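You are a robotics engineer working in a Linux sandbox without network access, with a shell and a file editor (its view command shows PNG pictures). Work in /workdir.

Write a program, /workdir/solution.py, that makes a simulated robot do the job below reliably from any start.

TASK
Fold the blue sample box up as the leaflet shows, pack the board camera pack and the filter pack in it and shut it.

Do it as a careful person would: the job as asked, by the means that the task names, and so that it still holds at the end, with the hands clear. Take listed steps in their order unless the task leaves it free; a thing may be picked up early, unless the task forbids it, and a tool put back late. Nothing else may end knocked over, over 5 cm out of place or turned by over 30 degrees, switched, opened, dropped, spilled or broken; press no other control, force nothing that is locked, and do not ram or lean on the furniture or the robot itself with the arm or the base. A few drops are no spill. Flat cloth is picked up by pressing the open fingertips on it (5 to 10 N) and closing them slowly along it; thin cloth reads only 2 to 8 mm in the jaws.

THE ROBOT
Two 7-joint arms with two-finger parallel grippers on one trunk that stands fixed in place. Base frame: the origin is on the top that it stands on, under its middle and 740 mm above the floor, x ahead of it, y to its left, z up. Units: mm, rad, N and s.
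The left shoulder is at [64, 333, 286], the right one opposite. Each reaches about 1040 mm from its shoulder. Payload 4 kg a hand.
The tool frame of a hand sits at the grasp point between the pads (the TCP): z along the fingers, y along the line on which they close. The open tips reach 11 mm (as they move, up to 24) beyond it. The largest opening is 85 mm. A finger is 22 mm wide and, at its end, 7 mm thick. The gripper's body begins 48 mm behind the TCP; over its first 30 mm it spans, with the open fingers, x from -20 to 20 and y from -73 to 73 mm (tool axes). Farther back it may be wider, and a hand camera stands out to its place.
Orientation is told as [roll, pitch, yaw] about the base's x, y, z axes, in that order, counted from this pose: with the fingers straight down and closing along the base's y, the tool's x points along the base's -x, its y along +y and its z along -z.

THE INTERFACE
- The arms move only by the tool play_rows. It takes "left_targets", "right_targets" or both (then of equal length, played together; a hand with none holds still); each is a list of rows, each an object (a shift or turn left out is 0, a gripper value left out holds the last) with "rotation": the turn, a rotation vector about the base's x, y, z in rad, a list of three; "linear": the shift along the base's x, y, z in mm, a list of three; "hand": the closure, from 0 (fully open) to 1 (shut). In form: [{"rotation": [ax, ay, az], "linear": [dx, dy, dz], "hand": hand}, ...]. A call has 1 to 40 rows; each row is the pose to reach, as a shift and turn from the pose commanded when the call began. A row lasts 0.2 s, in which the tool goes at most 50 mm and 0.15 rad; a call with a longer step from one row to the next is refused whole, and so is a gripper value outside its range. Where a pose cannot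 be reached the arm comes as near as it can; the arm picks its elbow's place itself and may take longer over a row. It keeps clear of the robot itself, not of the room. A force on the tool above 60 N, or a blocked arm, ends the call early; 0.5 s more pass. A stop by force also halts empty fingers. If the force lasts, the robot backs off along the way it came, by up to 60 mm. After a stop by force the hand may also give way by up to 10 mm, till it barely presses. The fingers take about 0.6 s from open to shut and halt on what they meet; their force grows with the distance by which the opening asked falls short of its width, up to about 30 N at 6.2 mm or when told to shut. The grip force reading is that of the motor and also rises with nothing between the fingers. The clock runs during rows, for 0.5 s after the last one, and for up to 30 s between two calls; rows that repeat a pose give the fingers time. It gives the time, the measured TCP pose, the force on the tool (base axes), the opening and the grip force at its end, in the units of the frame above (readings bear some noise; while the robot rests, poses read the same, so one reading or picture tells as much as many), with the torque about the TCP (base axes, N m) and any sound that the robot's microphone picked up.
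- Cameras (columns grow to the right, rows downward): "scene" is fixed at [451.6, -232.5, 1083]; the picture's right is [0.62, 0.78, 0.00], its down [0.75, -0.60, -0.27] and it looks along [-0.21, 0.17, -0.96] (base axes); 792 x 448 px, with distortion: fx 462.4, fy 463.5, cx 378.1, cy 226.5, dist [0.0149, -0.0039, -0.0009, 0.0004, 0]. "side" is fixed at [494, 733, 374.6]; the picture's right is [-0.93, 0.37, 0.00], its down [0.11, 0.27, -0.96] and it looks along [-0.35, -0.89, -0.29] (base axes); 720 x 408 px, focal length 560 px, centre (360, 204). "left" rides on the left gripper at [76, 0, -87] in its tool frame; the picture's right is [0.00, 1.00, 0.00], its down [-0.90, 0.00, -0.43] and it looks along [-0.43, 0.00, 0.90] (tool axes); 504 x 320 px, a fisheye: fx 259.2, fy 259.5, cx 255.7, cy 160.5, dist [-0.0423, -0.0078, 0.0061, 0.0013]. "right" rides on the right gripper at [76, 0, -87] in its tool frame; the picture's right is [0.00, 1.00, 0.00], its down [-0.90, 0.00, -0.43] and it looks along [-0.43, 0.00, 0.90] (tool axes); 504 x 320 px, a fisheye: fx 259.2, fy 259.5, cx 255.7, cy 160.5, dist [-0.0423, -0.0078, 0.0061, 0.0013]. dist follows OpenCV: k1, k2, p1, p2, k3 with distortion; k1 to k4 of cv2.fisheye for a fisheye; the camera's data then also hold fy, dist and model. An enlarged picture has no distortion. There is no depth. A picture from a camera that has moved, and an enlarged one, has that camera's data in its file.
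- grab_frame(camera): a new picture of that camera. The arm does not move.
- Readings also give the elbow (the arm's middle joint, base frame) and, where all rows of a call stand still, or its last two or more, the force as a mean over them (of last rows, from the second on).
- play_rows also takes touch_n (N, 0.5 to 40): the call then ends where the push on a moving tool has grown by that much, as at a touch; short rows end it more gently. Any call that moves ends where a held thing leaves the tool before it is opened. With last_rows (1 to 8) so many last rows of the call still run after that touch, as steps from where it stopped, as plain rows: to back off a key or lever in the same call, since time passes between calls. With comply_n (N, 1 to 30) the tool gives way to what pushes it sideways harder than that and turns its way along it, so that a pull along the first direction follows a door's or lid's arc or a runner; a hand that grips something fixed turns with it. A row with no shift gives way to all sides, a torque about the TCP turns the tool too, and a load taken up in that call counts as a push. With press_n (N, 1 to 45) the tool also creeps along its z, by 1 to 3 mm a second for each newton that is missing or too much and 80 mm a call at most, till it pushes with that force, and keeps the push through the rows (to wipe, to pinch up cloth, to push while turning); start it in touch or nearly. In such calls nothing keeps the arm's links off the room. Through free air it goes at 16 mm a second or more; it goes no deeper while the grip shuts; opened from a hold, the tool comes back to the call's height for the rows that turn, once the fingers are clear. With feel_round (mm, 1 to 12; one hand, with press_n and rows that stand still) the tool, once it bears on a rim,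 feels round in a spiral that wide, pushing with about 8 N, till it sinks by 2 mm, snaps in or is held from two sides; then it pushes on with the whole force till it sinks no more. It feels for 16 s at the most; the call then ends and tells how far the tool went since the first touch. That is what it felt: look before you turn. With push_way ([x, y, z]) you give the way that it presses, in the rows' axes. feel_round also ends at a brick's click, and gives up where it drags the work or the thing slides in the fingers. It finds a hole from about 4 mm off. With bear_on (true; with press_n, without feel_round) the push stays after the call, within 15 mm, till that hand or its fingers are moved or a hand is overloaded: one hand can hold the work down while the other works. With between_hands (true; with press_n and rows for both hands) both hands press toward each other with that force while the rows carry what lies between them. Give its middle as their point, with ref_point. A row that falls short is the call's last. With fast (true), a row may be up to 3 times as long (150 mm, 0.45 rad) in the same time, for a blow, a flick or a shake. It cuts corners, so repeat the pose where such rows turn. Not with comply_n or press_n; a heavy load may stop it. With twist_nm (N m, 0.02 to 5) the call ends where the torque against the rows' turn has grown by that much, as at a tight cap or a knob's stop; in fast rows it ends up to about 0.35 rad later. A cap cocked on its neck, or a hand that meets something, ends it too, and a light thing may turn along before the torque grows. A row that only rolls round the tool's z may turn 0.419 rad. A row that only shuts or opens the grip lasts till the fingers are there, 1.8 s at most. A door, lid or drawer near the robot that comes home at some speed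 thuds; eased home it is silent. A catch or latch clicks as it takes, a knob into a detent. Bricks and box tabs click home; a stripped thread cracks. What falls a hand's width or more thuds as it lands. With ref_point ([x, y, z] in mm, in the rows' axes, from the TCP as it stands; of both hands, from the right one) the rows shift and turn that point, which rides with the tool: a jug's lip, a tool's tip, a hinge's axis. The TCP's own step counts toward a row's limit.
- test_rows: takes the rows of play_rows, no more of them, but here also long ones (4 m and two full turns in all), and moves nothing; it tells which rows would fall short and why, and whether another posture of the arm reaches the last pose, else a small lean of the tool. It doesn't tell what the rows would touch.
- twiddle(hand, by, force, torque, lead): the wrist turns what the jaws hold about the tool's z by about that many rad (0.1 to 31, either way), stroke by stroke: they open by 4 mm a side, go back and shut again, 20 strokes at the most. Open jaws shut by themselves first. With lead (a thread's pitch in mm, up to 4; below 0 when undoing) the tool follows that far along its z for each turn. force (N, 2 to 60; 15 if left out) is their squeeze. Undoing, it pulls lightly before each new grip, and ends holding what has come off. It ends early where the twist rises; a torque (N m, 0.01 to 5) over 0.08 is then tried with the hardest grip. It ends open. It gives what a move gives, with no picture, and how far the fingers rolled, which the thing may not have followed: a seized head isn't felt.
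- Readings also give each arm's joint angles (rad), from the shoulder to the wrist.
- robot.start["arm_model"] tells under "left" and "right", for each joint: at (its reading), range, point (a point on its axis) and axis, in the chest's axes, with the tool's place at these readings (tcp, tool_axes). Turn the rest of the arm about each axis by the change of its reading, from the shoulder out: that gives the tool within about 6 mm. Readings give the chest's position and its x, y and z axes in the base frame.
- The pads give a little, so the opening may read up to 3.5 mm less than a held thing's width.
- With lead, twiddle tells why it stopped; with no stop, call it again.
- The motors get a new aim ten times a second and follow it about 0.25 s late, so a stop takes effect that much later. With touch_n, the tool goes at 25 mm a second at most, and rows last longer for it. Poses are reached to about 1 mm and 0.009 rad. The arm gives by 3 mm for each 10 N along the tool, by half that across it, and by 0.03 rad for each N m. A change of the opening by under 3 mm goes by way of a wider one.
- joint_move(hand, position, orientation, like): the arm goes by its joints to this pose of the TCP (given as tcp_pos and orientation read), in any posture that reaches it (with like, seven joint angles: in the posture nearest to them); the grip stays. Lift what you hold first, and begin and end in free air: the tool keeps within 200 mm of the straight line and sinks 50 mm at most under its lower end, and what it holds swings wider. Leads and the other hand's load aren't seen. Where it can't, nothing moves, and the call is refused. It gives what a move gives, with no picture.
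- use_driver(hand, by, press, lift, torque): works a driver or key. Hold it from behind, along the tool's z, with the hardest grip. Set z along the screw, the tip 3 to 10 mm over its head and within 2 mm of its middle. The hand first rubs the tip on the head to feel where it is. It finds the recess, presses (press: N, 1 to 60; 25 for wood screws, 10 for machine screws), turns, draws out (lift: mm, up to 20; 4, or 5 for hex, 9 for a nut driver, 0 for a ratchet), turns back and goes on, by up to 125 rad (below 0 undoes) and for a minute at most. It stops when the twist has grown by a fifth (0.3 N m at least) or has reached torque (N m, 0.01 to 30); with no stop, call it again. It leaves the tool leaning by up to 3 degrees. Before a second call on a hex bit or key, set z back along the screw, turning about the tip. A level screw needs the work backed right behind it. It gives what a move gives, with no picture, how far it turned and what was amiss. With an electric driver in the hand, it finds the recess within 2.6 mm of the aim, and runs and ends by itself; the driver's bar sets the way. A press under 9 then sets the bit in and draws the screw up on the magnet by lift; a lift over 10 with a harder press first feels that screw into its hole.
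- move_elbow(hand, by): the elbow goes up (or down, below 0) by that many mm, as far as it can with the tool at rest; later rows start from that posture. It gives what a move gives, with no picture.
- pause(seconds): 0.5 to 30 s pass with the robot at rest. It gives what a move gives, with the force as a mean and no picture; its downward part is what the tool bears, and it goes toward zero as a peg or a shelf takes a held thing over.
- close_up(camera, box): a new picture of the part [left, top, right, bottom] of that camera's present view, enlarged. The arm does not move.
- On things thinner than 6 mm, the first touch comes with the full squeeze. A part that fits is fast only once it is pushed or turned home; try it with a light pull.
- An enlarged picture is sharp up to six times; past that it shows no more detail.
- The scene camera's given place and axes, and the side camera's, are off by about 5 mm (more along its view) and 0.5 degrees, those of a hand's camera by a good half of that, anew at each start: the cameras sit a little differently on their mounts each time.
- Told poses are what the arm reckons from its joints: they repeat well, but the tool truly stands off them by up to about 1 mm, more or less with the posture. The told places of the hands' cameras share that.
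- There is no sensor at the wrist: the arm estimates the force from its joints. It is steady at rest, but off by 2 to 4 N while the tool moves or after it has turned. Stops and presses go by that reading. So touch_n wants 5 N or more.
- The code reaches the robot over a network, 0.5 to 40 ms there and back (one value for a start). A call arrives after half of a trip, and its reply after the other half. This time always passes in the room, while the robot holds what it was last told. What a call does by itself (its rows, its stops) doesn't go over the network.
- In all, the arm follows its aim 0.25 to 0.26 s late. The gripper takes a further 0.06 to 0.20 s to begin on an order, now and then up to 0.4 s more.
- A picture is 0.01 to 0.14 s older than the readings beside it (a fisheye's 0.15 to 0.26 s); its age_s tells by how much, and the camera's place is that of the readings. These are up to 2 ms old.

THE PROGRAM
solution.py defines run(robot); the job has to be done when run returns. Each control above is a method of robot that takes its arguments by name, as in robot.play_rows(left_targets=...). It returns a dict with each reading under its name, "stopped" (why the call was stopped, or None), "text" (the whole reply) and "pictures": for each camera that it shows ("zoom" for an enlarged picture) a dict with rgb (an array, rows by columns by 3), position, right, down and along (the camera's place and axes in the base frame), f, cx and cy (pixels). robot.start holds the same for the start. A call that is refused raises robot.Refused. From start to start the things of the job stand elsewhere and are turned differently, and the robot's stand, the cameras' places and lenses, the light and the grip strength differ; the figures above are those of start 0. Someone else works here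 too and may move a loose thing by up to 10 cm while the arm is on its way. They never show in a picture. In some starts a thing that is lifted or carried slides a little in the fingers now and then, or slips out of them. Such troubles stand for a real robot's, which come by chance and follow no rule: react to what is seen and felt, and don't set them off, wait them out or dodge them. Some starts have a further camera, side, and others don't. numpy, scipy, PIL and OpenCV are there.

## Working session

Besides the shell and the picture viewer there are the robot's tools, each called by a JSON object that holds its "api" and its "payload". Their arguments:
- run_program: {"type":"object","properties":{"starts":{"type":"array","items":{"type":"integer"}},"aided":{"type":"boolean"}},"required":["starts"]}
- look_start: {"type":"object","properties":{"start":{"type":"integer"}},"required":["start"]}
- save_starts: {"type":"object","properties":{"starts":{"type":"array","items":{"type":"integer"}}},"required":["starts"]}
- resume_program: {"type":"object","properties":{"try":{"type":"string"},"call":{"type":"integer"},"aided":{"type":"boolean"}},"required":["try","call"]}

Start 0 reads:
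time_s: 0.0
left_tcp_pos: [368.0, -75.0, 327.4]
left_orientation: [0.0, 0.0, -0.002]
left_ft_force: [0.0, 0.0, 0.0]
left_ft_torque: [0.0, 0.0, 0.0]
left_opening: 85.2
left_finger_force: 0.1
left_joint angles: [0.916, 0.482, -0.002, 1.159, 0.0, 1.501, 2.225]
left_elbow: [183.0, 179.0, 659.0]
right_tcp_pos: [389.6, -565.6, 341.4]
right_orientation: [0.0, 0.0, -0.002]
right_ft_force: [0.0, 0.0, 0.0]
right_ft_torque: [0.0, 0.0, 0.0]
right_opening: 85.2
right_finger_force: 0.0
right_joint angles: [-0.311, 0.229, 0.407, 1.499, -0.091, 1.433, -2.423]
right_elbow: [151.0, -366.0, 695.2]
chest position: [-0.1, 0.1, 285.8]
chest axes: [[1.0, 0.0, 0.0], [0.0, 1.0, 0.0], [0.0, 0.0, 1.0]]
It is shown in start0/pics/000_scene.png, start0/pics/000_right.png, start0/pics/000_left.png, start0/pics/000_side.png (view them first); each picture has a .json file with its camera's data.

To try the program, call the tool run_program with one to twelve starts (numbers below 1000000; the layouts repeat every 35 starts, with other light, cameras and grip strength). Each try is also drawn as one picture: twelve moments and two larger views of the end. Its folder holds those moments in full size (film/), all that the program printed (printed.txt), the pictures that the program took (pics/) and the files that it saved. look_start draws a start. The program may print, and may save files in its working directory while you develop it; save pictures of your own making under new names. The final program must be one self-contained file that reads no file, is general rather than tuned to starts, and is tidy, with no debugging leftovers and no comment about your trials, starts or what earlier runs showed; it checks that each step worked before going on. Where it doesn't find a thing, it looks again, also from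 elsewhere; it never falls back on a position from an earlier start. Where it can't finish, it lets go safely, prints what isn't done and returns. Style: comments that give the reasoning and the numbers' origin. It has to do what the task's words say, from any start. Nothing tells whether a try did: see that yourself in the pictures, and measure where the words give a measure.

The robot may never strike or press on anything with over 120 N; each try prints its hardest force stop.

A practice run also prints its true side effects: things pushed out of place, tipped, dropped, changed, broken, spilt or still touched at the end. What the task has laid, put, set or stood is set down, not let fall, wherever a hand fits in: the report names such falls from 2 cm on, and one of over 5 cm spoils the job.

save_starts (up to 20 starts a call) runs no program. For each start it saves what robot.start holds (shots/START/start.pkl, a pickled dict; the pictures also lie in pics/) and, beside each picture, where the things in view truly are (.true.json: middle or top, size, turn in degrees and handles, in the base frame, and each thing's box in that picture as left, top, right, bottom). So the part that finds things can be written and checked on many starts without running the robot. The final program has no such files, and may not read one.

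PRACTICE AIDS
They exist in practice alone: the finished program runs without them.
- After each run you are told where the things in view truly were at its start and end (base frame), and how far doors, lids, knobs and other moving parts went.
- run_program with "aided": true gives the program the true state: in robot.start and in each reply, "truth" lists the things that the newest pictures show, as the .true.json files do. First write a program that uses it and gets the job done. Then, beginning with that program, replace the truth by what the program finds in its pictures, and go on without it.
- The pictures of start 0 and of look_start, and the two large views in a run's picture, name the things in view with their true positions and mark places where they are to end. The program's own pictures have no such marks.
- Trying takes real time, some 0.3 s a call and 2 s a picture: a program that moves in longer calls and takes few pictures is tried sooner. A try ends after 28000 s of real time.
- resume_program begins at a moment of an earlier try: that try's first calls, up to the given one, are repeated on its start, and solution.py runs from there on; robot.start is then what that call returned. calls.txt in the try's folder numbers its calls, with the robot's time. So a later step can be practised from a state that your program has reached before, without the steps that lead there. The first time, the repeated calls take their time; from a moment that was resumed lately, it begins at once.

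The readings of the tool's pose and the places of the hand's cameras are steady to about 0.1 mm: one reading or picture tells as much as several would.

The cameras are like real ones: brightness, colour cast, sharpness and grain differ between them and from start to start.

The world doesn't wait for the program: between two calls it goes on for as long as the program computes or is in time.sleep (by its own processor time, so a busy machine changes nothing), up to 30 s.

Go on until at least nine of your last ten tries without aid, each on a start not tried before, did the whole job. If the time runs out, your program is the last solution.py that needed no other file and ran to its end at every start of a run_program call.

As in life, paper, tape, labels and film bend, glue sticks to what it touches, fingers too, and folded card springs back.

```bash
cd /workdir; ls -laR . | head -50; for f in start0/pics/*.json; do echo $f; cat $f; echo; done; nproc; free -g; python3 --version
```

```text
.:
total 16
drwxr-xr-x  4 agent agent 4096 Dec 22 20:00 .
drwxr-xr-x 22 root  root  4096 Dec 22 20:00 ..
drwxr-xr-x  2 agent agent 4096 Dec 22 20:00 pics
drwxr-xr-x  3 agent agent 4096 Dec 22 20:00 start0

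./pics:
total 8
drwxr-xr-x 2 agent agent 4096 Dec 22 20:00 .
drwxr-xr-x 4 agent agent 4096 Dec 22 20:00 ..

./start0:
total 12
drwxr-xr-x 3 agent agent 4096 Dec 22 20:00 .
drwxr-xr-x 4 agent agent 4096 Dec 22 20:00 ..
drwxr-xr-x 2 agent agent 4096 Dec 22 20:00 pics

./start0/pics:
total 1392
drwxr-xr-x 2 agent agent   4096 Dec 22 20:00 .
drwxr-xr-x 3 agent agent   4096 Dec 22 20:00 ..
-rw-r--r-- 1 agent agent    269 Jan  1  1970 000_left.json
-rw-r--r-- 1 agent agent 210089 Jan  1  1970 000_left.png
-rw-r--r-- 1 agent agent    272 Jan  1  1970 000_right.json
-rw-r--r-- 1 agent agent 232863 Jan  1  1970 000_right.png
-rw-r--r-- 1 agent agent    275 Jan  1  1970 000_scene.json
-rw-r--r-- 1 agent agent 531455 Jan  1  1970 000_scene.png
-rw-r--r-- 1 agent agent    193 Jan  1  1970 000_side.json
-rw-r--r-- 1 agent agent 420665 Jan  1  1970 000_side.png
start0/pics/000_left.json
{"position": [291.8, -75.0, 414.3], "right": [0.003, 1.0, -0.0019], "down": [0.9026, -0.0019, 0.4305], "along": [0.4305, -0.003, -0.9026], "f": 259.2, "cx": 255.7, "cy": 160.5, "fy": 259.5, "dist": [-0.0423, -0.0078, 0.0061, 0.0013], "model": "fisheye", "age_s": 0.222}
start0/pics/000_right.json
{"position": [313.6, -566.3, 428.3], "right": [0.0023, 1.0, -0.0006], "down": [0.9031, -0.0017, 0.4295], "along": [0.4295, -0.0015, -0.9031], "f": 259.2, "cx": 255.7, "cy": 160.5, "fy": 259.5, "dist": [-0.0423, -0.0078, 0.0061, 0.0013], "model": "fisheye", "age_s": 0.262}
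start0/pics/000_scene.json
{"position": [451.6, -232.5, 1083.0], "right": [0.6227, 0.7825, 0.0], "down": [0.7545, -0.6004, -0.2651], "along": [-0.2074, 0.1651, -0.9642], "f": 462.4, "cx": 378.1, "cy": 226.5, "fy": 463.5, "dist": [0.0149, -0.0039, -0.0009, 0.0004, 0], "model": "radial", "age_s": 0.024}
start0/pics/000_side.json
{"position": [494.0, 733.0, 374.6], "right": [-0.9306, 0.366, 0.0], "down": [0.1053, 0.2676, -0.9577], "along": [-0.3506, -0.8913, -0.2876], "f": 560.5, "cx": 360.0, "cy": 204.0, "age_s": 0.05}
2
               total        used        free      shared  buff/cache   available
Mem:               3           0           3           0           0           3
Swap:              0           0           0
Python 3.13.15
```

View /workdir/start0/pics/000_scene.png

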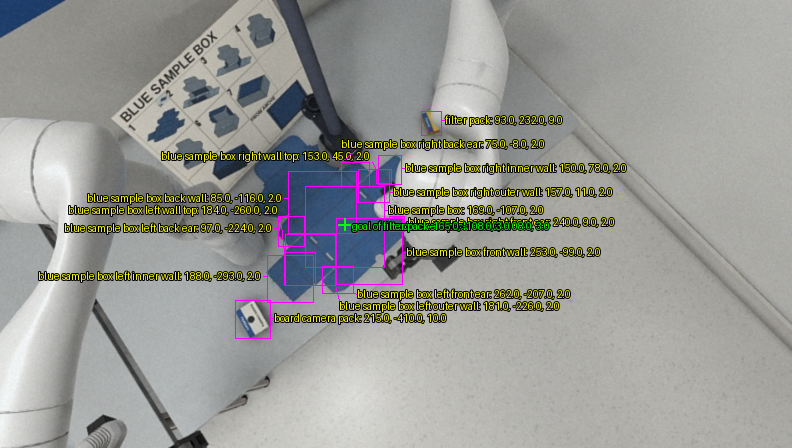

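View /workdir/start0/pics/000_right.png

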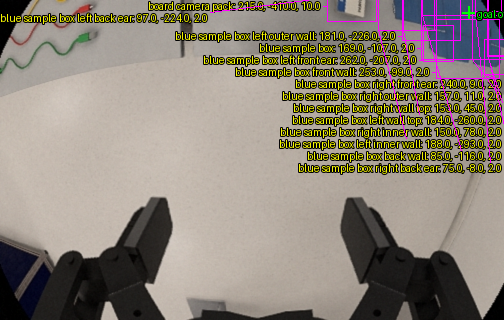

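View /workdir/start0/pics/000_left.png

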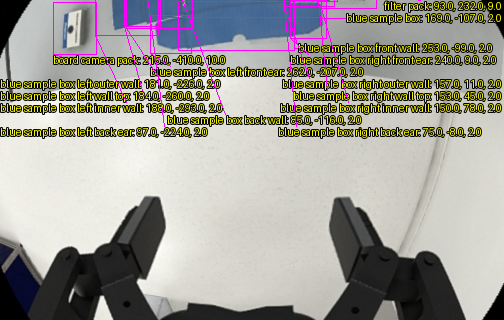

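View /workdir/start0/pics/000_side.png

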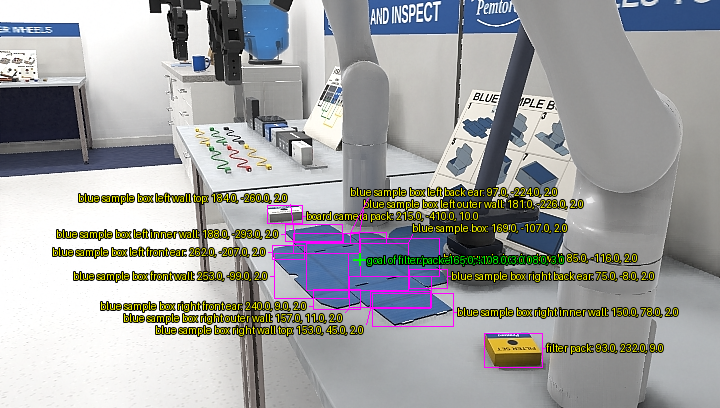

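{"api": "save_starts", "payload": {"starts": [0,1,2,3,4,5,6,7,8,9,10,11,12,13,14,15,16,17,18,19]}}

```text
shots/0: start.pkl, pics/000_scene.true.json, pics/000_right.true.json, pics/000_left.true.json, pics/000_side.true.json
shots/1: start.pkl, pics/000_scene.true.json, pics/000_right.true.json, pics/000_left.true.json, pics/000_side.true.json
shots/2: start.pkl, pics/000_scene.true.json, pics/000_right.true.json, pics/000_left.true.json, pics/000_side.true.json
shots/3: start.pkl, pics/000_scene.true.json, pics/000_right.true.json, pics/000_left.true.json, pics/000_side.true.json
shots/4: start.pkl, pics/000_scene.true.json, pics/000_right.true.json, pics/000_left.true.json, pics/000_side.true.json
shots/5: start.pkl, pics/000_scene.true.json, pics/000_right.true.json, pics/000_left.true.json, pics/000_side.true.json
shots/6: start.pkl, pics/000_scene.true.json, pics/000_right.true.json, pics/000_left.true.json, pics/000_side.true.json
shots/7: start.pkl, pics/000_scene.true.json, pics/000_right.true.json, pics/000_left.true.json, pics/000_side.true.json
shots/8: start.pkl, pics/000_scene.true.json, pics/000_right.true.json, pics/000_left.true.json, pics/000_side.true.json
shots/9: start.pkl, pics/000_scene.true.json, pics/000_right.true.json, pics/000_left.true.json, pics/000_side.true.json
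shots/10: start.pkl, pics/000_scene.true.json, pics/000_right.true.json, pics/000_left.true.json, pics/000_side.true.json
shots/11: start.pkl, pics/000_scene.true.json, pics/000_right.true.json, pics/000_left.true.json, pics/000_side.true.json
shots/12: start.pkl, pics/000_scene.true.json, pics/000_right.true.json, pics/000_left.true.json, pics/000_side.true.json
shots/13: start.pkl, pics/000_scene.true.json, pics/000_right.true.json, pics/000_left.true.json, pics/000_side.true.json
shots/14: start.pkl, pics/000_scene.true.json, pics/000_right.true.json, pics/000_left.true.json, pics/000_side.true.json
shots/15: start.pkl, pics/000_scene.true.json, pics/000_right.true.json, pics/000_left.true.json, pics/000_side.true.json
shots/16: start.pkl, pics/000_scene.true.json, pics/000_right.true.json, pics/000_left.true.json, pics/000_side.true.json
shots/17: start.pkl, pics/000_scene.true.json, pics/000_right.true.json, pics/000_left.true.json, pics/000_side.true.json
shots/18: start.pkl, pics/000_scene.true.json, pics/000_right.true.json, pics/000_left.true.json, pics/000_side.true.json
shots/19: start.pkl, pics/000_scene.true.json, pics/000_right.true.json, pics/000_left.true.json, pics/000_side.true.json
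```

{"api": "save_starts", "payload": {"starts": [20,21,22,23,24,25,26,27,28,29,30,31,32,33,34]}}

```text
shots/20: start.pkl, pics/000_scene.true.json, pics/000_right.true.json, pics/000_left.true.json, pics/000_side.true.json
shots/21: start.pkl, pics/000_scene.true.json, pics/000_right.true.json, pics/000_left.true.json, pics/000_side.true.json
shots/22: start.pkl, pics/000_scene.true.json, pics/000_right.true.json, pics/000_left.true.json, pics/000_side.true.json
shots/23: start.pkl, pics/000_scene.true.json, pics/000_right.true.json, pics/000_left.true.json, pics/000_side.true.json
shots/24: start.pkl, pics/000_scene.true.json, pics/000_right.true.json, pics/000_left.true.json, pics/000_side.true.json
shots/25: start.pkl, pics/000_scene.true.json, pics/000_right.true.json, pics/000_left.true.json, pics/000_side.true.json
shots/26: start.pkl, pics/000_scene.true.json, pics/000_right.true.json, pics/000_left.true.json, pics/000_side.true.json
shots/27: start.pkl, pics/000_scene.true.json, pics/000_right.true.json, pics/000_left.true.json, pics/000_side.true.json
shots/28: start.pkl, pics/000_scene.true.json, pics/000_right.true.json, pics/000_left.true.json, pics/000_side.true.json
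shots/29: start.pkl, pics/000_scene.true.json, pics/000_right.true.json, pics/000_left.true.json, pics/000_side.true.json
shots/30: start.pkl, pics/000_scene.true.json, pics/000_right.true.json, pics/000_left.true.json, pics/000_side.true.json
shots/31: start.pkl, pics/000_scene.true.json, pics/000_right.true.json, pics/000_left.true.json, pics/000_side.true.json
shots/32: start.pkl, pics/000_scene.true.json, pics/000_right.true.json, pics/000_left.true.json, pics/000_side.true.json
shots/33: start.pkl, pics/000_scene.true.json, pics/000_right.true.json, pics/000_left.true.json, pics/000_side.true.json
shots/34: start.pkl, pics/000_scene.true.json, pics/000_right.true.json, pics/000_left.true.json, pics/000_side.true.json
```

```bash
cd /workdir; ls shots/0 shots/0/pics; cat shots/0/pics/000_scene.true.json; echo; python3 -c "
import pickle
s=pickle.load(open('shots/0/start.pkl','rb'))
for k,v in s.items():
    if k!='pictures': print(k,':',v)
print(s['pictures'].keys())
"
```

```text
shots/0:
pics
start.pkl

shots/0/pics:
000_left.json
000_left.png
000_left.true.json
000_right.json
000_right.png
000_right.true.json
000_scene.json
000_scene.png
000_scene.true.json
000_side.json
000_side.png
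000_side.true.json
{"time_s": 0.0, "things": [{"name": "blue sample box", "centre": [169.0, -107.0, 2.0], "size": [176.0, 108.0, 3.0], "yaw": 96.0, "tilt": 0, "foot_top_z": [0.0, 3.0], "box": [305, 186, 384, 267]}, {"name": "board camera pack", "centre": [215.0, -410.0, 10.0], "size": [70.0, 48.0, 19.0], "yaw": -5.0, "tilt": 0, "foot_top_z": [0.0, 19.0], "box": [235, 300, 270, 338]}, {"name": "blue sample box inside", "top": [165.0, -108.0, 3.0], "size": [132.0, 81.0], "yaw": 96.0}, {"name": "filter pack", "centre": [93.0, 232.0, 9.0], "size": [56.0, 48.0, 18.0], "yaw": -19.0, "tilt": 0, "foot_top_z": [0.0, 18.0], "box": [421, 111, 441, 135]}, {"name": "blue sample box front wall", "centre": [253.0, -99.0, 2.0], "moves": "turns", "axis": [0.1, -0.99, 0.0], "pivot": [223.0, -102.0, 2.0], "now": 0.0, "shut_open": [90.0, 0.0], "box": [336, 218, 402, 284]}, {"name": "blue sample box right front ear", "centre": [240.0, 9.0, 2.0], "handles": [[235.0, 27.0, 2.0]], "moves": "turns", "axis": [0.99, 0.1, 0.0], "pivot": [245.0, -14.0, 2.0], "now": -0.0, "shut_open": [90.0, 0.0], "box": [389, 216, 404, 231]}, {"name": "blue sample box left front ear", "centre": [262.0, -207.0, 2.0], "handles": [[260.0, -226.0, 2.0]], "moves": "turns", "axis": [-0.99, -0.1, 0.0], "pivot": [262.0, -183.0, 2.0], "now": -0.0, "shut_open": [90.0, 0.0], "box": [322, 266, 353, 293]}, {"name": "blue sample box right outer wall", "centre": [157.0, 11.0, 2.0], "moves": "turns", "axis": [0.99, 0.1, 0.0], "pivot": [160.0, -20.0, 2.0], "now": -0.0, "shut_open": [90.0, 0.0], "box": [358, 169, 389, 202]}, {"name": "blue sample box left outer wall", "centre": [181.0, -226.0, 2.0], "moves": "turns", "axis": [-0.99, -0.1, 0.0], "pivot": [178.0, -195.0, 2.0], "now": -0.0, "shut_open": [90.0, 0.0], "box": [285, 234, 335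, 285]}, {"name": "blue sample box right wall top", "centre": [153.0, 45.0, 2.0], "moves": "turns", "axis": [0.99, 0.1, 0.0], "pivot": [154.0, 41.0, 2.0], "now": 0.0, "shut_open": [90.0, 0.0], "box": [376, 169, 391, 183]}, {"name": "blue sample box left wall top", "centre": [184.0, -260.0, 2.0], "moves": "turns", "axis": [-0.99, -0.1, 0.0], "pivot": [184.0, -256.0, 2.0], "now": 0.0, "shut_open": [90.0, 0.0], "box": [284, 252, 315, 285]}, {"name": "blue sample box right inner wall", "centre": [150.0, 78.0, 2.0], "handles": [[148.0, 100.0, 2.0]], "moves": "turns", "axis": [0.99, 0.1, 0.0], "pivot": [153.0, 48.0, 2.0], "now": 0.0, "shut_open": [90.0, 0.0], "box": [378, 155, 401, 184]}, {"name": "blue sample box left inner wall", "centre": [188.0, -293.0, 2.0], "handles": [[190.0, -315.0, 2.0]], "moves": "turns", "axis": [-0.99, -0.1, 0.0], "pivot": [185.0, -263.0, 2.0], "now": 0.0, "shut_open": [90.0, 0.0], "box": [267, 255, 313, 302]}, {"name": "blue sample box back wall", "centre": [85.0, -116.0, 2.0], "moves": "turns", "axis": [-0.1, 0.99, 0.0], "pivot": [115.0, -113.0, 2.0], "now": -0.0, "shut_open": [90.0, 0.0], "box": [288, 171, 356, 233]}, {"name": "blue sample box right back ear", "centre": [75.0, -8.0, 2.0], "handles": [[77.0, 11.0, 2.0]], "moves": "turns", "axis": [0.99, 0.1, 0.0], "pivot": [75.0, -32.0, 2.0], "now": 0.0, "shut_open": [90.0, 0.0], "box": [341, 162, 369, 186]}, {"name": "blue sample box left back ear", "centre": [97.0, -224.0, 2.0], "handles": [[103.0, -242.0, 2.0]], "moves": "turns", "axis": [-0.99, -0.1, 0.0], "pivot": [93.0, -201.0, 2.0], "now": 0.0, "shut_open": [90.0, 0.0], "box": [278, 216, 304, 246]}]}
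stopped : None
text : time_s: 0.0
left_tcp_pos: [368.0, -75.0, 327.4]
left_orientation: [0.0, 0.0, -0.002]
left_ft_force: [0.0, 0.0, 0.0]
left_ft_torque: [0.0, 0.0, 0.0]
left_opening: 85.2
left_finger_force: 0.1
left_joint angles: [0.916, 0.482, -0.002, 1.159, 0.0, 1.501, 2.225]
left_elbow: [183.0, 179.0, 659.0]
right_tcp_pos: [389.6, -565.6, 341.4]
right_orientation: [0.0, 0.0, -0.002]
right_ft_force: [0.0, 0.0, 0.0]
right_ft_torque: [0.0, 0.0, 0.0]
right_opening: 85.2
right_finger_force: 0.0
right_joint angles: [-0.311, 0.229, 0.407, 1.499, -0.091, 1.433, -2.423]
right_elbow: [151.0, -366.0, 695.2]
chest position: [-0.1, 0.1, 285.8]
chest axes: [[1.0, 0.0, 0.0], [0.0, 1.0, 0.0], [0.0, 0.0, 1.0]]
time_s : 0.0
left_tcp_pos : [368.0, -75.0, 327.4]
left_orientation : [0.0, 0.0, -0.002]
left_ft_force : [0.0, 0.0, 0.0]
left_ft_torque : [0.0, 0.0, 0.0]
left_opening : 85.2
left_finger_force : 0.1
left_joint angles : [0.916, 0.482, -0.002, 1.159, 0.0, 1.501, 2.225]
left_elbow : [183.0, 179.0, 659.0]
right_tcp_pos : [389.6, -565.6, 341.4]
right_orientation : [0.0, 0.0, -0.002]
right_ft_force : [0.0, 0.0, 0.0]
right_ft_torque : [0.0, 0.0, 0.0]
right_opening : 85.2
right_finger_force : 0.0
right_joint angles : [-0.311, 0.229, 0.407, 1.499, -0.091, 1.433, -2.423]
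right_elbow : [151.0, -366.0, 695.2]
chest position : [-0.1, 0.1, 285.8]
chest axes : [[1.0, 0.0, 0.0], [0.0, 1.0, 0.0], [0.0, 0.0, 1.0]]
arm_model : {'left': {'at': [0.91647, 0.48206, -0.00192, 1.1582, 0.00052, 1.50046, 2.22529], 'range': [[-3.05433, 3.05433], [-2.19911, 2.19911], [-3.05433, 3.05433], [0.03491, 2.53073], [-3.05433, 3.05433], [-2.04204, 2.04204], [-3.05433, 3.05433]], 'point': [[60.0, 330.0, -128.3], [64.3, 333.3, 0.0], [128.7, 259.8, 186.4], [183.0, 178.5, 372.9], [304.1, 9.4, 358.4], [368.2, -74.6, 351.0], [368.1, -74.9, 183.6]], 'axis': [[0.0, 0.0, -1.0], [0.7935, 0.6086, 0.0], [0.2821, -0.3678, 0.8861], [0.7945, 0.6072, -0.0009], [0.6057, -0.7926, -0.0694], [0.7945, 0.6072, -0.0003], [0.0003, -0.0008, -1.0]], 'slides': [False, False, False, False, False, False, False], 'tcp': [368.1, -75.0, 41.5], 'tool_axes': [[-1.0, 0.0019, -0.0003], [0.0019, 1.0, -0.0008], [0.0003, -0.0008, -1.0]]}, 'right': {'at': [-0.31084, 0.22899, 0.40631, 1.50011, -0.09058, 1.43222, -2.42234], 'range': [[-3.05433, 3.05433], [-2.19911, 2.19911], [-3.05433, 3.05433], [0.03491, 2.53073], [-3.05433, 3.05433], [-2.04204, 2.04204], [-3.05433, 3.05433]], 'point': [[60.0, -330.0, -128.3], [58.4, -335.1, 0.0], [101.9, -355.8, 204.9], [151.5, -365.6, 409.2], [310.7, -496.9, 379.7], [389.7, -566.0, 364.9], [389.7, -565.7, 197.5]], 'axis': [[0.0, 0.0, 1.0], [0.3059, 0.9521, 0.0], [-0.2161, 0.0694, -0.9739], [0.6475, 0.7568, -0.0897], [-0.7443, 0.6532, 0.1391], [0.6596, 0.7516, -0.0001], [0.0007, -0.0005, 1.0]], 'slides': [False, False, False, False, False, False, False], 'tcp': [389.6, -565.7, 55.4], 'tool_axes': [[-1.0, 0.0012, 0.0007], [0.0012, 1.0, 0.0005], [-0.0007, 0.0005, -1.0]]}}
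dict_keys(['scene', 'right', 'left', 'side'])
```

```bash
cd /workdir; mkdir -p dev; cat > dev/ov.py <<'E'
import json,glob,pickle
for s in range(35):
    t=json.load(open(f'shots/{s}/pics/000_scene.true.json'))['things']
    st=pickle.load(open(f'shots/{s}/start.pkl','rb'))
    d={x['name']:x for x in t}
    def f(n):
        x=d.get(n)
        return (x.get('centre',x.get('top')),x['size'],x['yaw']) if x else None
    print(s,f('blue sample box'),f('board camera pack'),f('filter pack'),list(st['pictures']), [n for n in d if 'blue sample' not in n and 'pack' not in n], len(d))
    print('    ',st['left_tcp_pos'],st['right_tcp_pos'],st['chest position'],st['arm_model']['left']['point'][0],st['arm_model']['right']['point'][0], st['pictures']['scene']['position'], f('blue sample box inside'))
E
python3 dev/ov.py
python3 -c "
import cv2
a=cv2.imread('shots/0/pics/000_scene.png');cv2.imwrite('dev/a.png',cv2.resize(a[0:360,90:480],None,fx=3.5,fy=3.5,interpolation=cv2.INTER_CUBIC))"
```

```text
0 ([169.0, -107.0, 2.0], [176.0, 108.0, 3.0], 96.0) ([215.0, -410.0, 10.0], [70.0, 48.0, 19.0], -5.0) ([93.0, 232.0, 9.0], [56.0, 48.0, 18.0], -19.0) ['scene', 'right', 'left', 'side'] [] 16
     [368.0, -75.0, 327.4] [389.6, -565.6, 341.4] [-0.1, 0.1, 285.8] [60.0, 330.0, -128.3] [60.0, -330.0, -128.3] [ 451.6 -232.5 1083. ] ([165.0, -108.0, 3.0], [132.0, 81.0], 96.0)
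1 ([246.0, -209.0, 2.0], [176.0, 108.0, 3.0], 82.0) ([184.0, -546.0, 10.0], [70.0, 48.0, 19.0], 66.0) ([288.0, 59.0, 9.0], [56.0, 48.0, 18.0], 60.0) ['scene', 'right', 'left', 'side'] [] 15
     [375.9, -12.2, 262.7] [62.3, -676.9, 319.1] [0.1, 0.2, 285.7] [60.0, 330.0, -128.3] [60.0, -330.0, -128.3] [ 511.2   96.9 1345.5] ([242.0, -209.0, 3.0], [132.0, 81.0], 82.0)
2 ([41.0, 155.0, 2.0], [176.0, 108.0, 3.0], -90.0) ([130.0, 540.0, 10.0], [70.0, 48.0, 19.0], -53.0) ([107.0, -147.0, 9.0], [56.0, 48.0, 18.0], -130.0) ['scene', 'right', 'left', 'side'] ['leaflet'] 15
     [64.7, 801.1, 251.0] [375.9, 16.7, 252.8] [-0.0, -0.1, 285.9] [60.0, 330.0, -128.3] [60.0, -330.0, -128.3] [-177.2  303.3 1103.9] ([45.0, 155.0, 3.0], [132.0, 81.0], -90.0)
3 ([255.0, -78.0, 2.0], [176.0, 108.0, 3.0], 108.0) ([253.0, -407.0, 10.0], [70.0, 48.0, 19.0], -130.0) ([290.0, 231.0, 9.0], [56.0, 48.0, 18.0], -64.0) ['scene', 'right', 'left', 'side'] [] 16
     [454.2, 71.5, 270.4] [512.2, -410.4, 255.9] [-0.1, 0.2, 285.8] [60.0, 330.0, -128.3] [60.0, -330.0, -128.3] [ 505.4 -101.8 1035.1] ([251.0, -79.0, 3.0], [132.0, 81.0], 108.0)
4 ([184.0, 39.0, 2.0], [176.0, 108.0, 3.0], 61.0) ([287.0, -353.0, 10.0], [70.0, 48.0, 19.0], 63.0) ([280.0, 334.0, 9.0], [56.0, 48.0, 18.0], -78.0) ['scene', 'right', 'left', 'side'] [] 11
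     [475.8, 262.7, 244.7] [436.2, -146.1, 319.7] [-0.2, -0.1, 285.8] [60.0, 330.0, -128.3] [60.0, -330.0, -128.3] [ 340.9    9.4 1096.8] ([181.0, 41.0, 3.0], [132.0, 81.0], 61.0)
5 ([217.0, -13.0, 2.0], [176.0, 108.0, 3.0], 111.0) ([181.0, -289.0, 10.0], [70.0, 48.0, 19.0], -172.0) ([180.0, 337.0, 9.0], [56.0, 48.0, 18.0], -45.0) ['scene', 'right', 'left', 'side'] [] 14
     [430.6, 162.4, 292.5] [498.4, -216.0, 243.2] [0.1, 0.1, 286.0] [60.0, 330.0, -128.3] [60.0, -330.0, -128.3] [ 329.7  -45.  1027.5] ([213.0, -14.0, 3.0], [132.0, 81.0], 111.0)
6 ([192.0, 81.0, 2.0], [176.0, 108.0, 3.0], 113.0) ([175.0, -230.0, 10.0], [70.0, 48.0, 19.0], -21.0) ([216.0, 314.0, 9.0], [56.0, 48.0, 18.0], -22.0) ['scene', 'right', 'left', 'side'] [] 15
     [422.6, 342.2, 272.7] [455.4, -63.9, 270.0] [0.0, -0.0, 285.9] [60.0, 330.0, -128.3] [60.0, -330.0, -128.3] [ 320.7   27.7 1006.4] ([189.0, 79.0, 3.0], [132.0, 81.0], 113.0)
7 ([235.0, -133.0, 2.0], [176.0, 108.0, 3.0], 77.0) ([159.0, -620.0, 10.0], [70.0, 48.0, 19.0], 148.0) ([151.0, 235.0, 9.0], [56.0, 48.0, 18.0], -88.0) ['scene', 'right', 'left', 'side'] [] 10
     [539.7, -64.0, 305.2] [64.6, -801.7, 242.7] [0.0, 0.1, 285.6] [60.0, 330.0, -128.3] [60.0, -330.0, -128.3] [ 510.1 -241.1 1139.6] ([231.0, -132.0, 3.0], [132.0, 81.0], 77.0)
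8 ([253.0, 19.0, 2.0], [176.0, 108.0, 3.0], 62.0) ([267.0, -218.0, 10.0], [70.0, 48.0, 19.0], 63.0) ([159.0, 387.0, 9.0], [56.0, 48.0, 18.0], -75.0) ['scene', 'right', 'left', 'side'] [] 12
     [488.4, 393.4, 304.7] [534.7, -93.6, 264.4] [0.1, 0.0, 285.8] [60.0, 330.0, -128.3] [60.0, -330.0, -128.3] [ 435.5  -80.9 1017.2] ([250.0, 20.0, 3.0], [132.0, 81.0], 62.0)
9 ([306.0, -145.0, 2.0], [176.0, 108.0, 3.0], 93.0) ([205.0, -430.0, 10.0], [70.0, 48.0, 19.0], 144.0) ([268.0, 149.0, 9.0], [56.0, 48.0, 18.0], -35.0) ['scene', 'right', 'left', 'side'] [] 16
     [371.6, -54.9, 239.8] [478.0, -478.7, 269.7] [-0.2, 0.0, 285.6] [60.0, 330.0, -128.3] [60.0, -330.0, -128.3] [ 503.1 -120.2  997.8] ([302.0, -146.0, 3.0], [132.0, 81.0], 93.0)
10 ([231.0, -135.0, 2.0], [176.0, 108.0, 3.0], 84.0) ([307.0, -521.0, 10.0], [70.0, 48.0, 19.0], 63.0) ([101.0, 206.0, 9.0], [56.0, 48.0, 18.0], 88.0) ['scene', 'right', 'left', 'side'] [] 16
     [372.5, -55.9, 248.1] [409.8, -478.2, 308.8] [-0.1, -0.0, 285.7] [60.0, 330.0, -128.3] [60.0, -330.0, -128.3] [ 516.4 -154.3 1054.4] ([227.0, -135.0, 3.0], [132.0, 81.0], 84.0)
11 ([219.0, -59.0, 2.0], [176.0, 108.0, 3.0], 89.0) ([278.0, -364.0, 10.0], [70.0, 48.0, 19.0], 178.0) ([195.0, 237.0, 9.0], [56.0, 48.0, 18.0], 119.0) ['scene', 'right', 'left', 'side'] [] 13
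     [536.8, 85.7, 269.2] [519.0, -387.8, 231.5] [0.1, 0.2, 285.8] [60.0, 330.0, -128.3] [60.0, -330.0, -128.3] [ 522.4  -66.7 1019.5] ([215.0, -59.0, 3.0], [132.0, 81.0], 89.0)
12 ([235.0, -97.0, 2.0], [176.0, 108.0, 3.0], 63.0) ([201.0, -406.0, 10.0], [70.0, 48.0, 19.0], 30.0) ([183.0, 307.0, 9.0], [56.0, 48.0, 18.0], 131.0) ['scene', 'right', 'left', 'side'] [] 13
     [537.9, 72.2, 321.8] [483.0, -399.2, 237.7] [0.2, -0.0, 285.6] [60.0, 330.0, -128.3] [60.0, -330.0, -128.3] [ 427.2  -42.6 1038.5] ([232.0, -96.0, 3.0], [132.0, 81.0], 63.0)
13 ([174.0, -100.0, 2.0], [176.0, 108.0, 3.0], 85.0) ([60.0, -530.0, 10.0], [70.0, 48.0, 19.0], -166.0) ([208.0, 199.0, 9.0], [56.0, 48.0, 18.0], 174.0) ['scene', 'right', 'left', 'side'] [] 16
     [376.1, -14.5, 275.8] [64.9, -801.6, 244.8] [-0.0, 0.1, 285.7] [60.0, 330.0, -128.3] [60.0, -330.0, -128.3] [ 407.5 -335.1 1194. ] ([170.0, -99.0, 3.0], [132.0, 81.0], 85.0)
14 ([246.0, -61.0, 2.0], [176.0, 108.0, 3.0], 97.0) ([309.0, -397.0, 10.0], [70.0, 48.0, 19.0], -74.0) ([165.0, 350.0, 9.0], [56.0, 48.0, 18.0], 75.0) ['scene', 'right', 'left', 'side'] [] 13
     [536.1, 91.5, 259.2] [505.0, -356.8, 333.6] [-0.1, -0.1, 285.9] [60.0, 330.0, -128.3] [60.0, -330.0, -128.3] [ 539.9  167.5 1048.1] ([243.0, -62.0, 3.0], [132.0, 81.0], 97.0)
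15 ([195.0, -91.0, 2.0], [176.0, 108.0, 3.0], 73.0) ([155.0, -405.0, 10.0], [70.0, 48.0, 19.0], 148.0) ([125.0, 147.0, 9.0], [56.0, 48.0, 18.0], -168.0) ['scene', 'right', 'left', 'side'] [] 16
     [376.1, -20.8, 277.8] [64.7, -801.7, 301.2] [-0.0, -0.1, 285.7] [60.0, 330.0, -128.3] [60.0, -330.0, -128.3] [ 362.6 -255.4 1111.6] ([191.0, -90.0, 3.0], [132.0, 81.0], 73.0)
16 ([230.0, -105.0, 2.0], [176.0, 108.0, 3.0], 110.0) ([189.0, -387.0, 10.0], [70.0, 48.0, 19.0], 2.0) ([230.0, 314.0, 9.0], [56.0, 48.0, 18.0], -150.0) ['scene', 'right', 'left', 'side'] [] 15
     [455.7, 63.3, 267.3] [406.8, -360.9, 327.9] [0.0, -0.2, 285.8] [60.0, 330.0, -128.3] [60.0, -330.0, -128.3] [ 345.8 -171.5 1061.2] ([226.0, -107.0, 3.0], [132.0, 81.0], 110.0)
17 ([149.0, 5.0, 2.0], [176.0, 108.0, 3.0], 90.0) ([224.0, -381.0, 10.0], [70.0, 48.0, 19.0], -150.0) ([228.0, 278.0, 9.0], [56.0, 48.0, 18.0], 23.0) ['scene', 'right', 'left', 'side'] [] 12
     [429.3, 164.0, 335.9] [470.4, -272.1, 287.3] [0.1, 0.1, 285.8] [60.0, 330.0, -128.3] [60.0, -330.0, -128.3] [ 295.    88.9 1066.4] ([145.0, 5.0, 3.0], [132.0, 81.0], 90.0)
18 ([238.0, 76.0, 2.0], [176.0, 108.0, 3.0], 89.0) ([183.0, -192.0, 10.0], [70.0, 48.0, 19.0], 65.0) ([275.0, 378.0, 9.0], [56.0, 48.0, 18.0], -26.0) ['scene', 'right', 'left', 'side'] [] 16
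     [453.2, 406.9, 235.0] [376.1, 8.7, 329.4] [-0.1, 0.0, 285.8] [60.0, 330.0, -128.3] [60.0, -330.0, -128.3] [ -40.8 -213.  1331. ] ([234.0, 76.0, 3.0], [132.0, 81.0], 89.0)
19 ([156.0, 26.0, 2.0], [176.0, 108.0, 3.0], 58.0) ([193.0, -241.0, 10.0], [70.0, 48.0, 19.0], -10.0) ([154.0, 256.0, 9.0], [56.0, 48.0, 18.0], -118.0) ['scene', 'right', 'left', 'side'] [] 13
     [449.0, 307.7, 239.2] [451.2, -87.9, 244.4] [0.1, -0.1, 285.7] [60.0, 330.0, -128.3] [60.0, -330.0, -128.3] [ 597.8  201.1 1291.9] ([152.0, 28.0, 3.0], [132.0, 81.0], 58.0)
20 ([244.0, 33.0, 2.0], [176.0, 108.0, 3.0], 76.0) ([133.0, -228.0, 10.0], [70.0, 48.0, 19.0], -66.0) ([157.0, 261.0, 9.0], [56.0, 48.0, 18.0], -94.0) ['scene', 'right', 'left', 'side'] [] 16
     [469.5, 273.6, 249.8] [448.0, -104.5, 310.9] [0.2, -0.1, 285.7] [60.0, 330.0, -128.3] [60.0, -330.0, -128.3] [336.2 175.  980.4] ([240.0, 34.0, 3.0], [132.0, 81.0], 76.0)
21 ([216.0, -94.0, 2.0], [176.0, 108.0, 3.0], 55.0) ([265.0, -359.0, 10.0], [70.0, 48.0, 19.0], 146.0) ([102.0, 195.0, 9.0], [56.0, 48.0, 18.0], 154.0) ['scene', 'right', 'left', 'side'] [] 11
     [542.3, 21.0, 281.1] [461.5, -435.0, 294.2] [0.0, 0.0, 285.7] [60.0, 330.0, -128.3] [60.0, -330.0, -128.3] [ 102.1  -43.8 1026.4] ([212.0, -92.0, 3.0], [132.0, 81.0], 55.0)
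22 ([196.0, -65.0, 2.0], [176.0, 108.0, 3.0], 55.0) ([236.0, -310.0, 10.0], [70.0, 48.0, 19.0], 51.0) ([239.0, 217.0, 9.0], [56.0, 48.0, 18.0], -5.0) ['scene', 'right', 'left', 'side'] [] 10
     [535.1, 94.7, 235.7] [453.0, -407.0, 335.1] [-0.0, -0.1, 285.7] [60.0, 330.0, -128.3] [60.0, -330.0, -128.3] [ 344.9 -101.5 1039.3] ([193.0, -63.0, 3.0], [132.0, 81.0], 55.0)
23 ([87.0, -174.0, 2.0], [176.0, 108.0, 3.0], -93.0) ([134.0, 143.0, 10.0], [70.0, 48.0, 19.0], -48.0) ([241.0, -419.0, 9.0], [56.0, 48.0, 18.0], 104.0) ['scene', 'right', 'left', 'side'] ['leaflet'] 10
     [543.5, -21.4, 336.6] [454.3, -472.6, 241.8] [-0.1, 0.0, 285.6] [60.0, 330.0, -128.3] [60.0, -330.0, -128.3] [ -31.6  -21.6 1013.3] ([91.0, -175.0, 3.0], [132.0, 81.0], -93.0)
24 ([195.0, -58.0, 2.0], [176.0, 108.0, 3.0], 121.0) ([230.0, -406.0, 10.0], [70.0, 48.0, 19.0], -59.0) ([184.0, 201.0, 9.0], [56.0, 48.0, 18.0], -26.0) ['scene', 'right', 'left', 'side'] [] 9
     [541.4, 46.4, 288.5] [414.6, -470.5, 307.1] [-0.1, -0.0, 285.8] [60.0, 330.0, -128.3] [60.0, -330.0, -128.3] [ 385.1 -108.  1029.4] ([191.0, -61.0, 3.0], [132.0, 81.0], 121.0)
25 ([193.0, -131.0, 2.0], [176.0, 108.0, 3.0], 123.0) ([193.0, -599.0, 10.0], [70.0, 48.0, 19.0], -147.0) ([289.0, 92.0, 9.0], [56.0, 48.0, 18.0], -152.0) ['scene', 'right', 'left', 'side'] [] 6
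     [539.9, -63.3, 325.6] [206.4, -781.2, 283.0] [0.1, 0.2, 285.8] [60.0, 330.0, -128.3] [60.0, -330.0, -128.3] [ 399.9 -291.5 1122.9] ([190.0, -134.0, 3.0], [132.0, 81.0], 123.0)
26 ([94.0, -157.0, 2.0], [176.0, 108.0, 3.0], -102.0) ([61.0, 193.0, 10.0], [70.0, 48.0, 19.0], -129.0) ([206.0, -406.0, 9.0], [56.0, 48.0, 18.0], 76.0) ['scene', 'right', 'left', 'side'] ['leaflet'] 8
     [542.7, -11.1, 332.7] [459.4, -552.1, 287.5] [-0.2, 0.0, 286.0] [60.0, 330.0, -128.3] [60.0, -330.0, -128.3] [ 264.8  -84.3 1113.1] ([98.0, -158.0, 3.0], [132.0, 81.0], -102.0)
27 ([191.0, -70.0, 2.0], [176.0, 108.0, 3.0], 104.0) ([258.0, -422.0, 10.0], [70.0, 48.0, 19.0], 14.0) ([74.0, 195.0, 9.0], [56.0, 48.0, 18.0], -122.0) ['scene', 'right', 'left', 'side'] [] 16
     [376.4, 6.7, 256.1] [453.9, -484.2, 314.1] [0.2, -0.0, 285.7] [60.0, 330.0, -128.3] [60.0, -330.0, -128.3] [ 345.  -187.5 1078.5] ([187.0, -71.0, 3.0], [132.0, 81.0], 104.0)
28 ([253.0, -43.0, 2.0], [176.0, 108.0, 3.0], 74.0) ([234.0, -480.0, 10.0], [70.0, 48.0, 19.0], -102.0) ([191.0, 235.0, 9.0], [56.0, 48.0, 18.0], 107.0) ['scene', 'right', 'left', 'side'] [] 14
     [539.3, 64.9, 324.2] [434.6, -326.5, 270.5] [0.0, -0.1, 285.9] [60.0, 330.0, -128.3] [60.0, -330.0, -128.3] [ 539.    47.8 1007.2] ([249.0, -42.0, 3.0], [132.0, 81.0], 74.0)
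29 ([146.0, 63.0, 2.0], [176.0, 108.0, 3.0], 102.0) ([84.0, -229.0, 10.0], [70.0, 48.0, 19.0], 30.0) ([206.0, 298.0, 9.0], [56.0, 48.0, 18.0], -46.0) ['scene', 'right', 'left', 'side'] [] 11
     [460.5, 429.5, 340.4] [373.3, -44.1, 316.0] [-0.2, 0.0, 285.8] [60.0, 330.0, -128.3] [60.0, -330.0, -128.3] [ 314.8  125.7 1098. ] ([142.0, 62.0, 3.0], [132.0, 81.0], 102.0)
30 ([202.0, -113.0, 2.0], [176.0, 108.0, 3.0], 113.0) ([190.0, -424.0, 10.0], [70.0, 48.0, 19.0], 71.0) ([55.0, 127.0, 9.0], [56.0, 48.0, 18.0], 103.0) ['scene', 'right', 'left', 'side'] [] 16
     [371.0, -59.1, 237.3] [432.3, -544.2, 242.7] [-0.2, -0.1, 285.9] [60.0, 330.0, -128.3] [60.0, -330.0, -128.3] [ 342.5  -43.1 1032. ] ([198.0, -114.0, 3.0], [132.0, 81.0], 113.0)
31 ([31.0, 161.0, 2.0], [176.0, 108.0, 3.0], -72.0) ([157.0, 450.0, 10.0], [70.0, 48.0, 19.0], -127.0) ([-3.0, -113.0, 9.0], [56.0, 48.0, 18.0], -123.0) ['scene', 'right', 'left', 'side'] ['leaflet'] 14
     [65.4, 801.7, 299.0] [373.6, 37.0, 269.5] [-0.0, -0.2, 285.8] [60.0, 330.0, -128.3] [60.0, -330.0, -128.3] [-127.2   82.2 1137. ] ([34.0, 162.0, 3.0], [132.0, 81.0], -72.0)
32 ([251.0, -30.0, 2.0], [176.0, 108.0, 3.0], 104.0) ([208.0, -333.0, 10.0], [70.0, 48.0, 19.0], -120.0) ([81.0, 159.0, 9.0], [56.0, 48.0, 18.0], 98.0) ['scene', 'right', 'left', 'side'] [] 7
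     [538.1, 76.2, 331.4] [547.3, -493.9, 258.9] [0.1, 0.2, 285.7] [60.0, 330.0, -128.3] [60.0, -330.0, -128.3] [ 389.4  -92.3 1081.8] ([247.0, -31.0, 3.0], [132.0, 81.0], 104.0)
33 ([85.0, 164.0, 2.0], [176.0, 108.0, 3.0], -72.0) ([224.0, 469.0, 10.0], [70.0, 48.0, 19.0], 41.0) ([191.0, -206.0, 9.0], [56.0, 48.0, 18.0], 154.0) ['scene', 'right', 'left', 'side'] ['leaflet'] 13
     [416.3, 627.9, 303.3] [375.6, 21.3, 337.7] [0.0, -0.2, 285.8] [60.0, 330.0, -128.3] [60.0, -330.0, -128.3] [ -69.4  123.7 1137.8] ([89.0, 166.0, 3.0], [132.0, 81.0], -72.0)
34 ([237.0, 78.0, 2.0], [176.0, 108.0, 3.0], 67.0) ([123.0, -179.0, 10.0], [70.0, 48.0, 19.0], -83.0) ([180.0, 387.0, 9.0], [56.0, 48.0, 18.0], -147.0) ['scene', 'right', 'left', 'side'] [] 16
     [427.9, 453.1, 300.6] [374.1, 37.8, 318.7] [-0.1, -0.0, 285.8] [60.0, 330.0, -128.3] [60.0, -330.0, -128.3] [ 402.9  183.5 1020.1] ([233.0, 80.0, 3.0], [132.0, 81.0], 67.0)
```

View /workdir/dev/a.png

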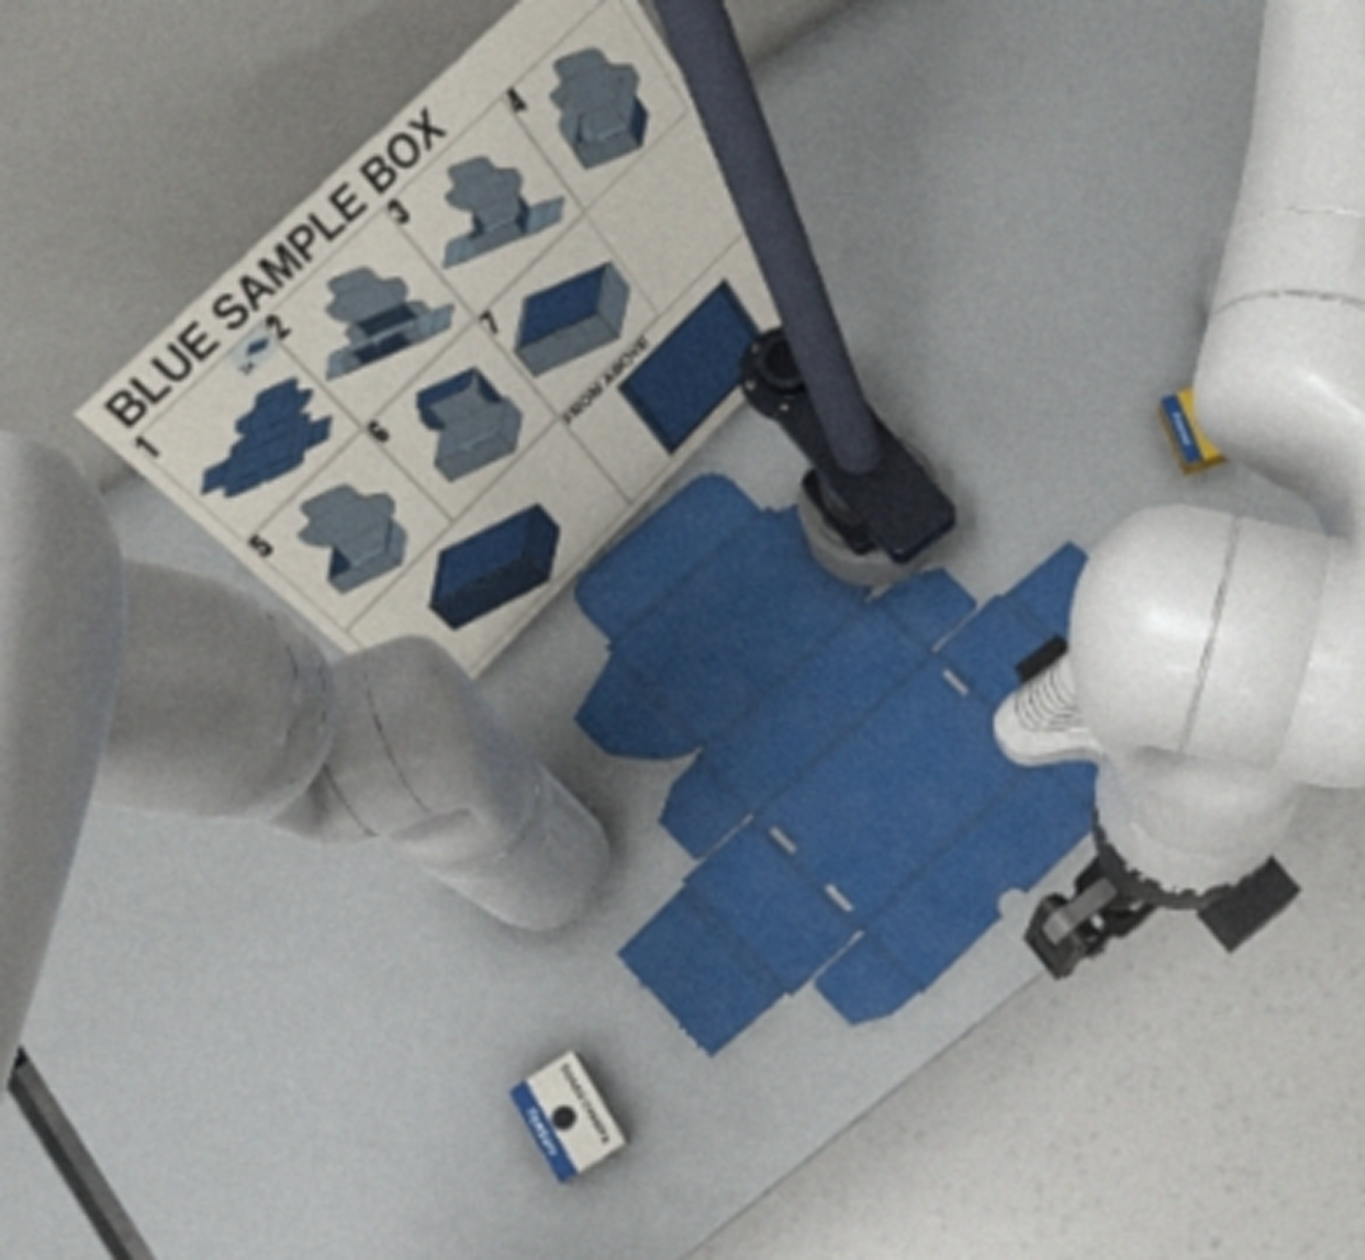

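```bash
cd /workdir; cat > dev/mont.py <<'E'
import cv2,numpy as np,sys
def mont(files,out,cols=3,scale=1.0,labels=None):
    ims=[cv2.imread(f) if isinstance(f,str) else f for f in files]
    ims=[cv2.resize(i,None,fx=scale,fy=scale,interpolation=cv2.INTER_AREA if scale<1 else cv2.INTER_CUBIC) for i in ims]
    h=max(i.shape[0] for i in ims);w=max(i.shape[1] for i in ims)
    rows=(len(ims)+cols-1)//cols
    M=np.zeros((rows*h,cols*w,3),np.uint8)
    for k,i in enumerate(ims):
        i=i.copy()
        if labels: cv2.putText(i,str(labels[k]),(5,20),0,0.6,(0,0,255),2)
        M[k//cols*h:k//cols*h+i.shape[0],k%cols*w:k%cols*w+i.shape[1]]=i
    cv2.imwrite(out,M)
E
cd dev; python3 -c "
from mont import *
for j,r in enumerate([range(0,12),range(12,24),range(24,35)]):
    mont([f'../shots/{s}/pics/000_scene.png' for s in r],f'm{j}.png',3,0.8,list(r))
"
```

```text
(no output)
```

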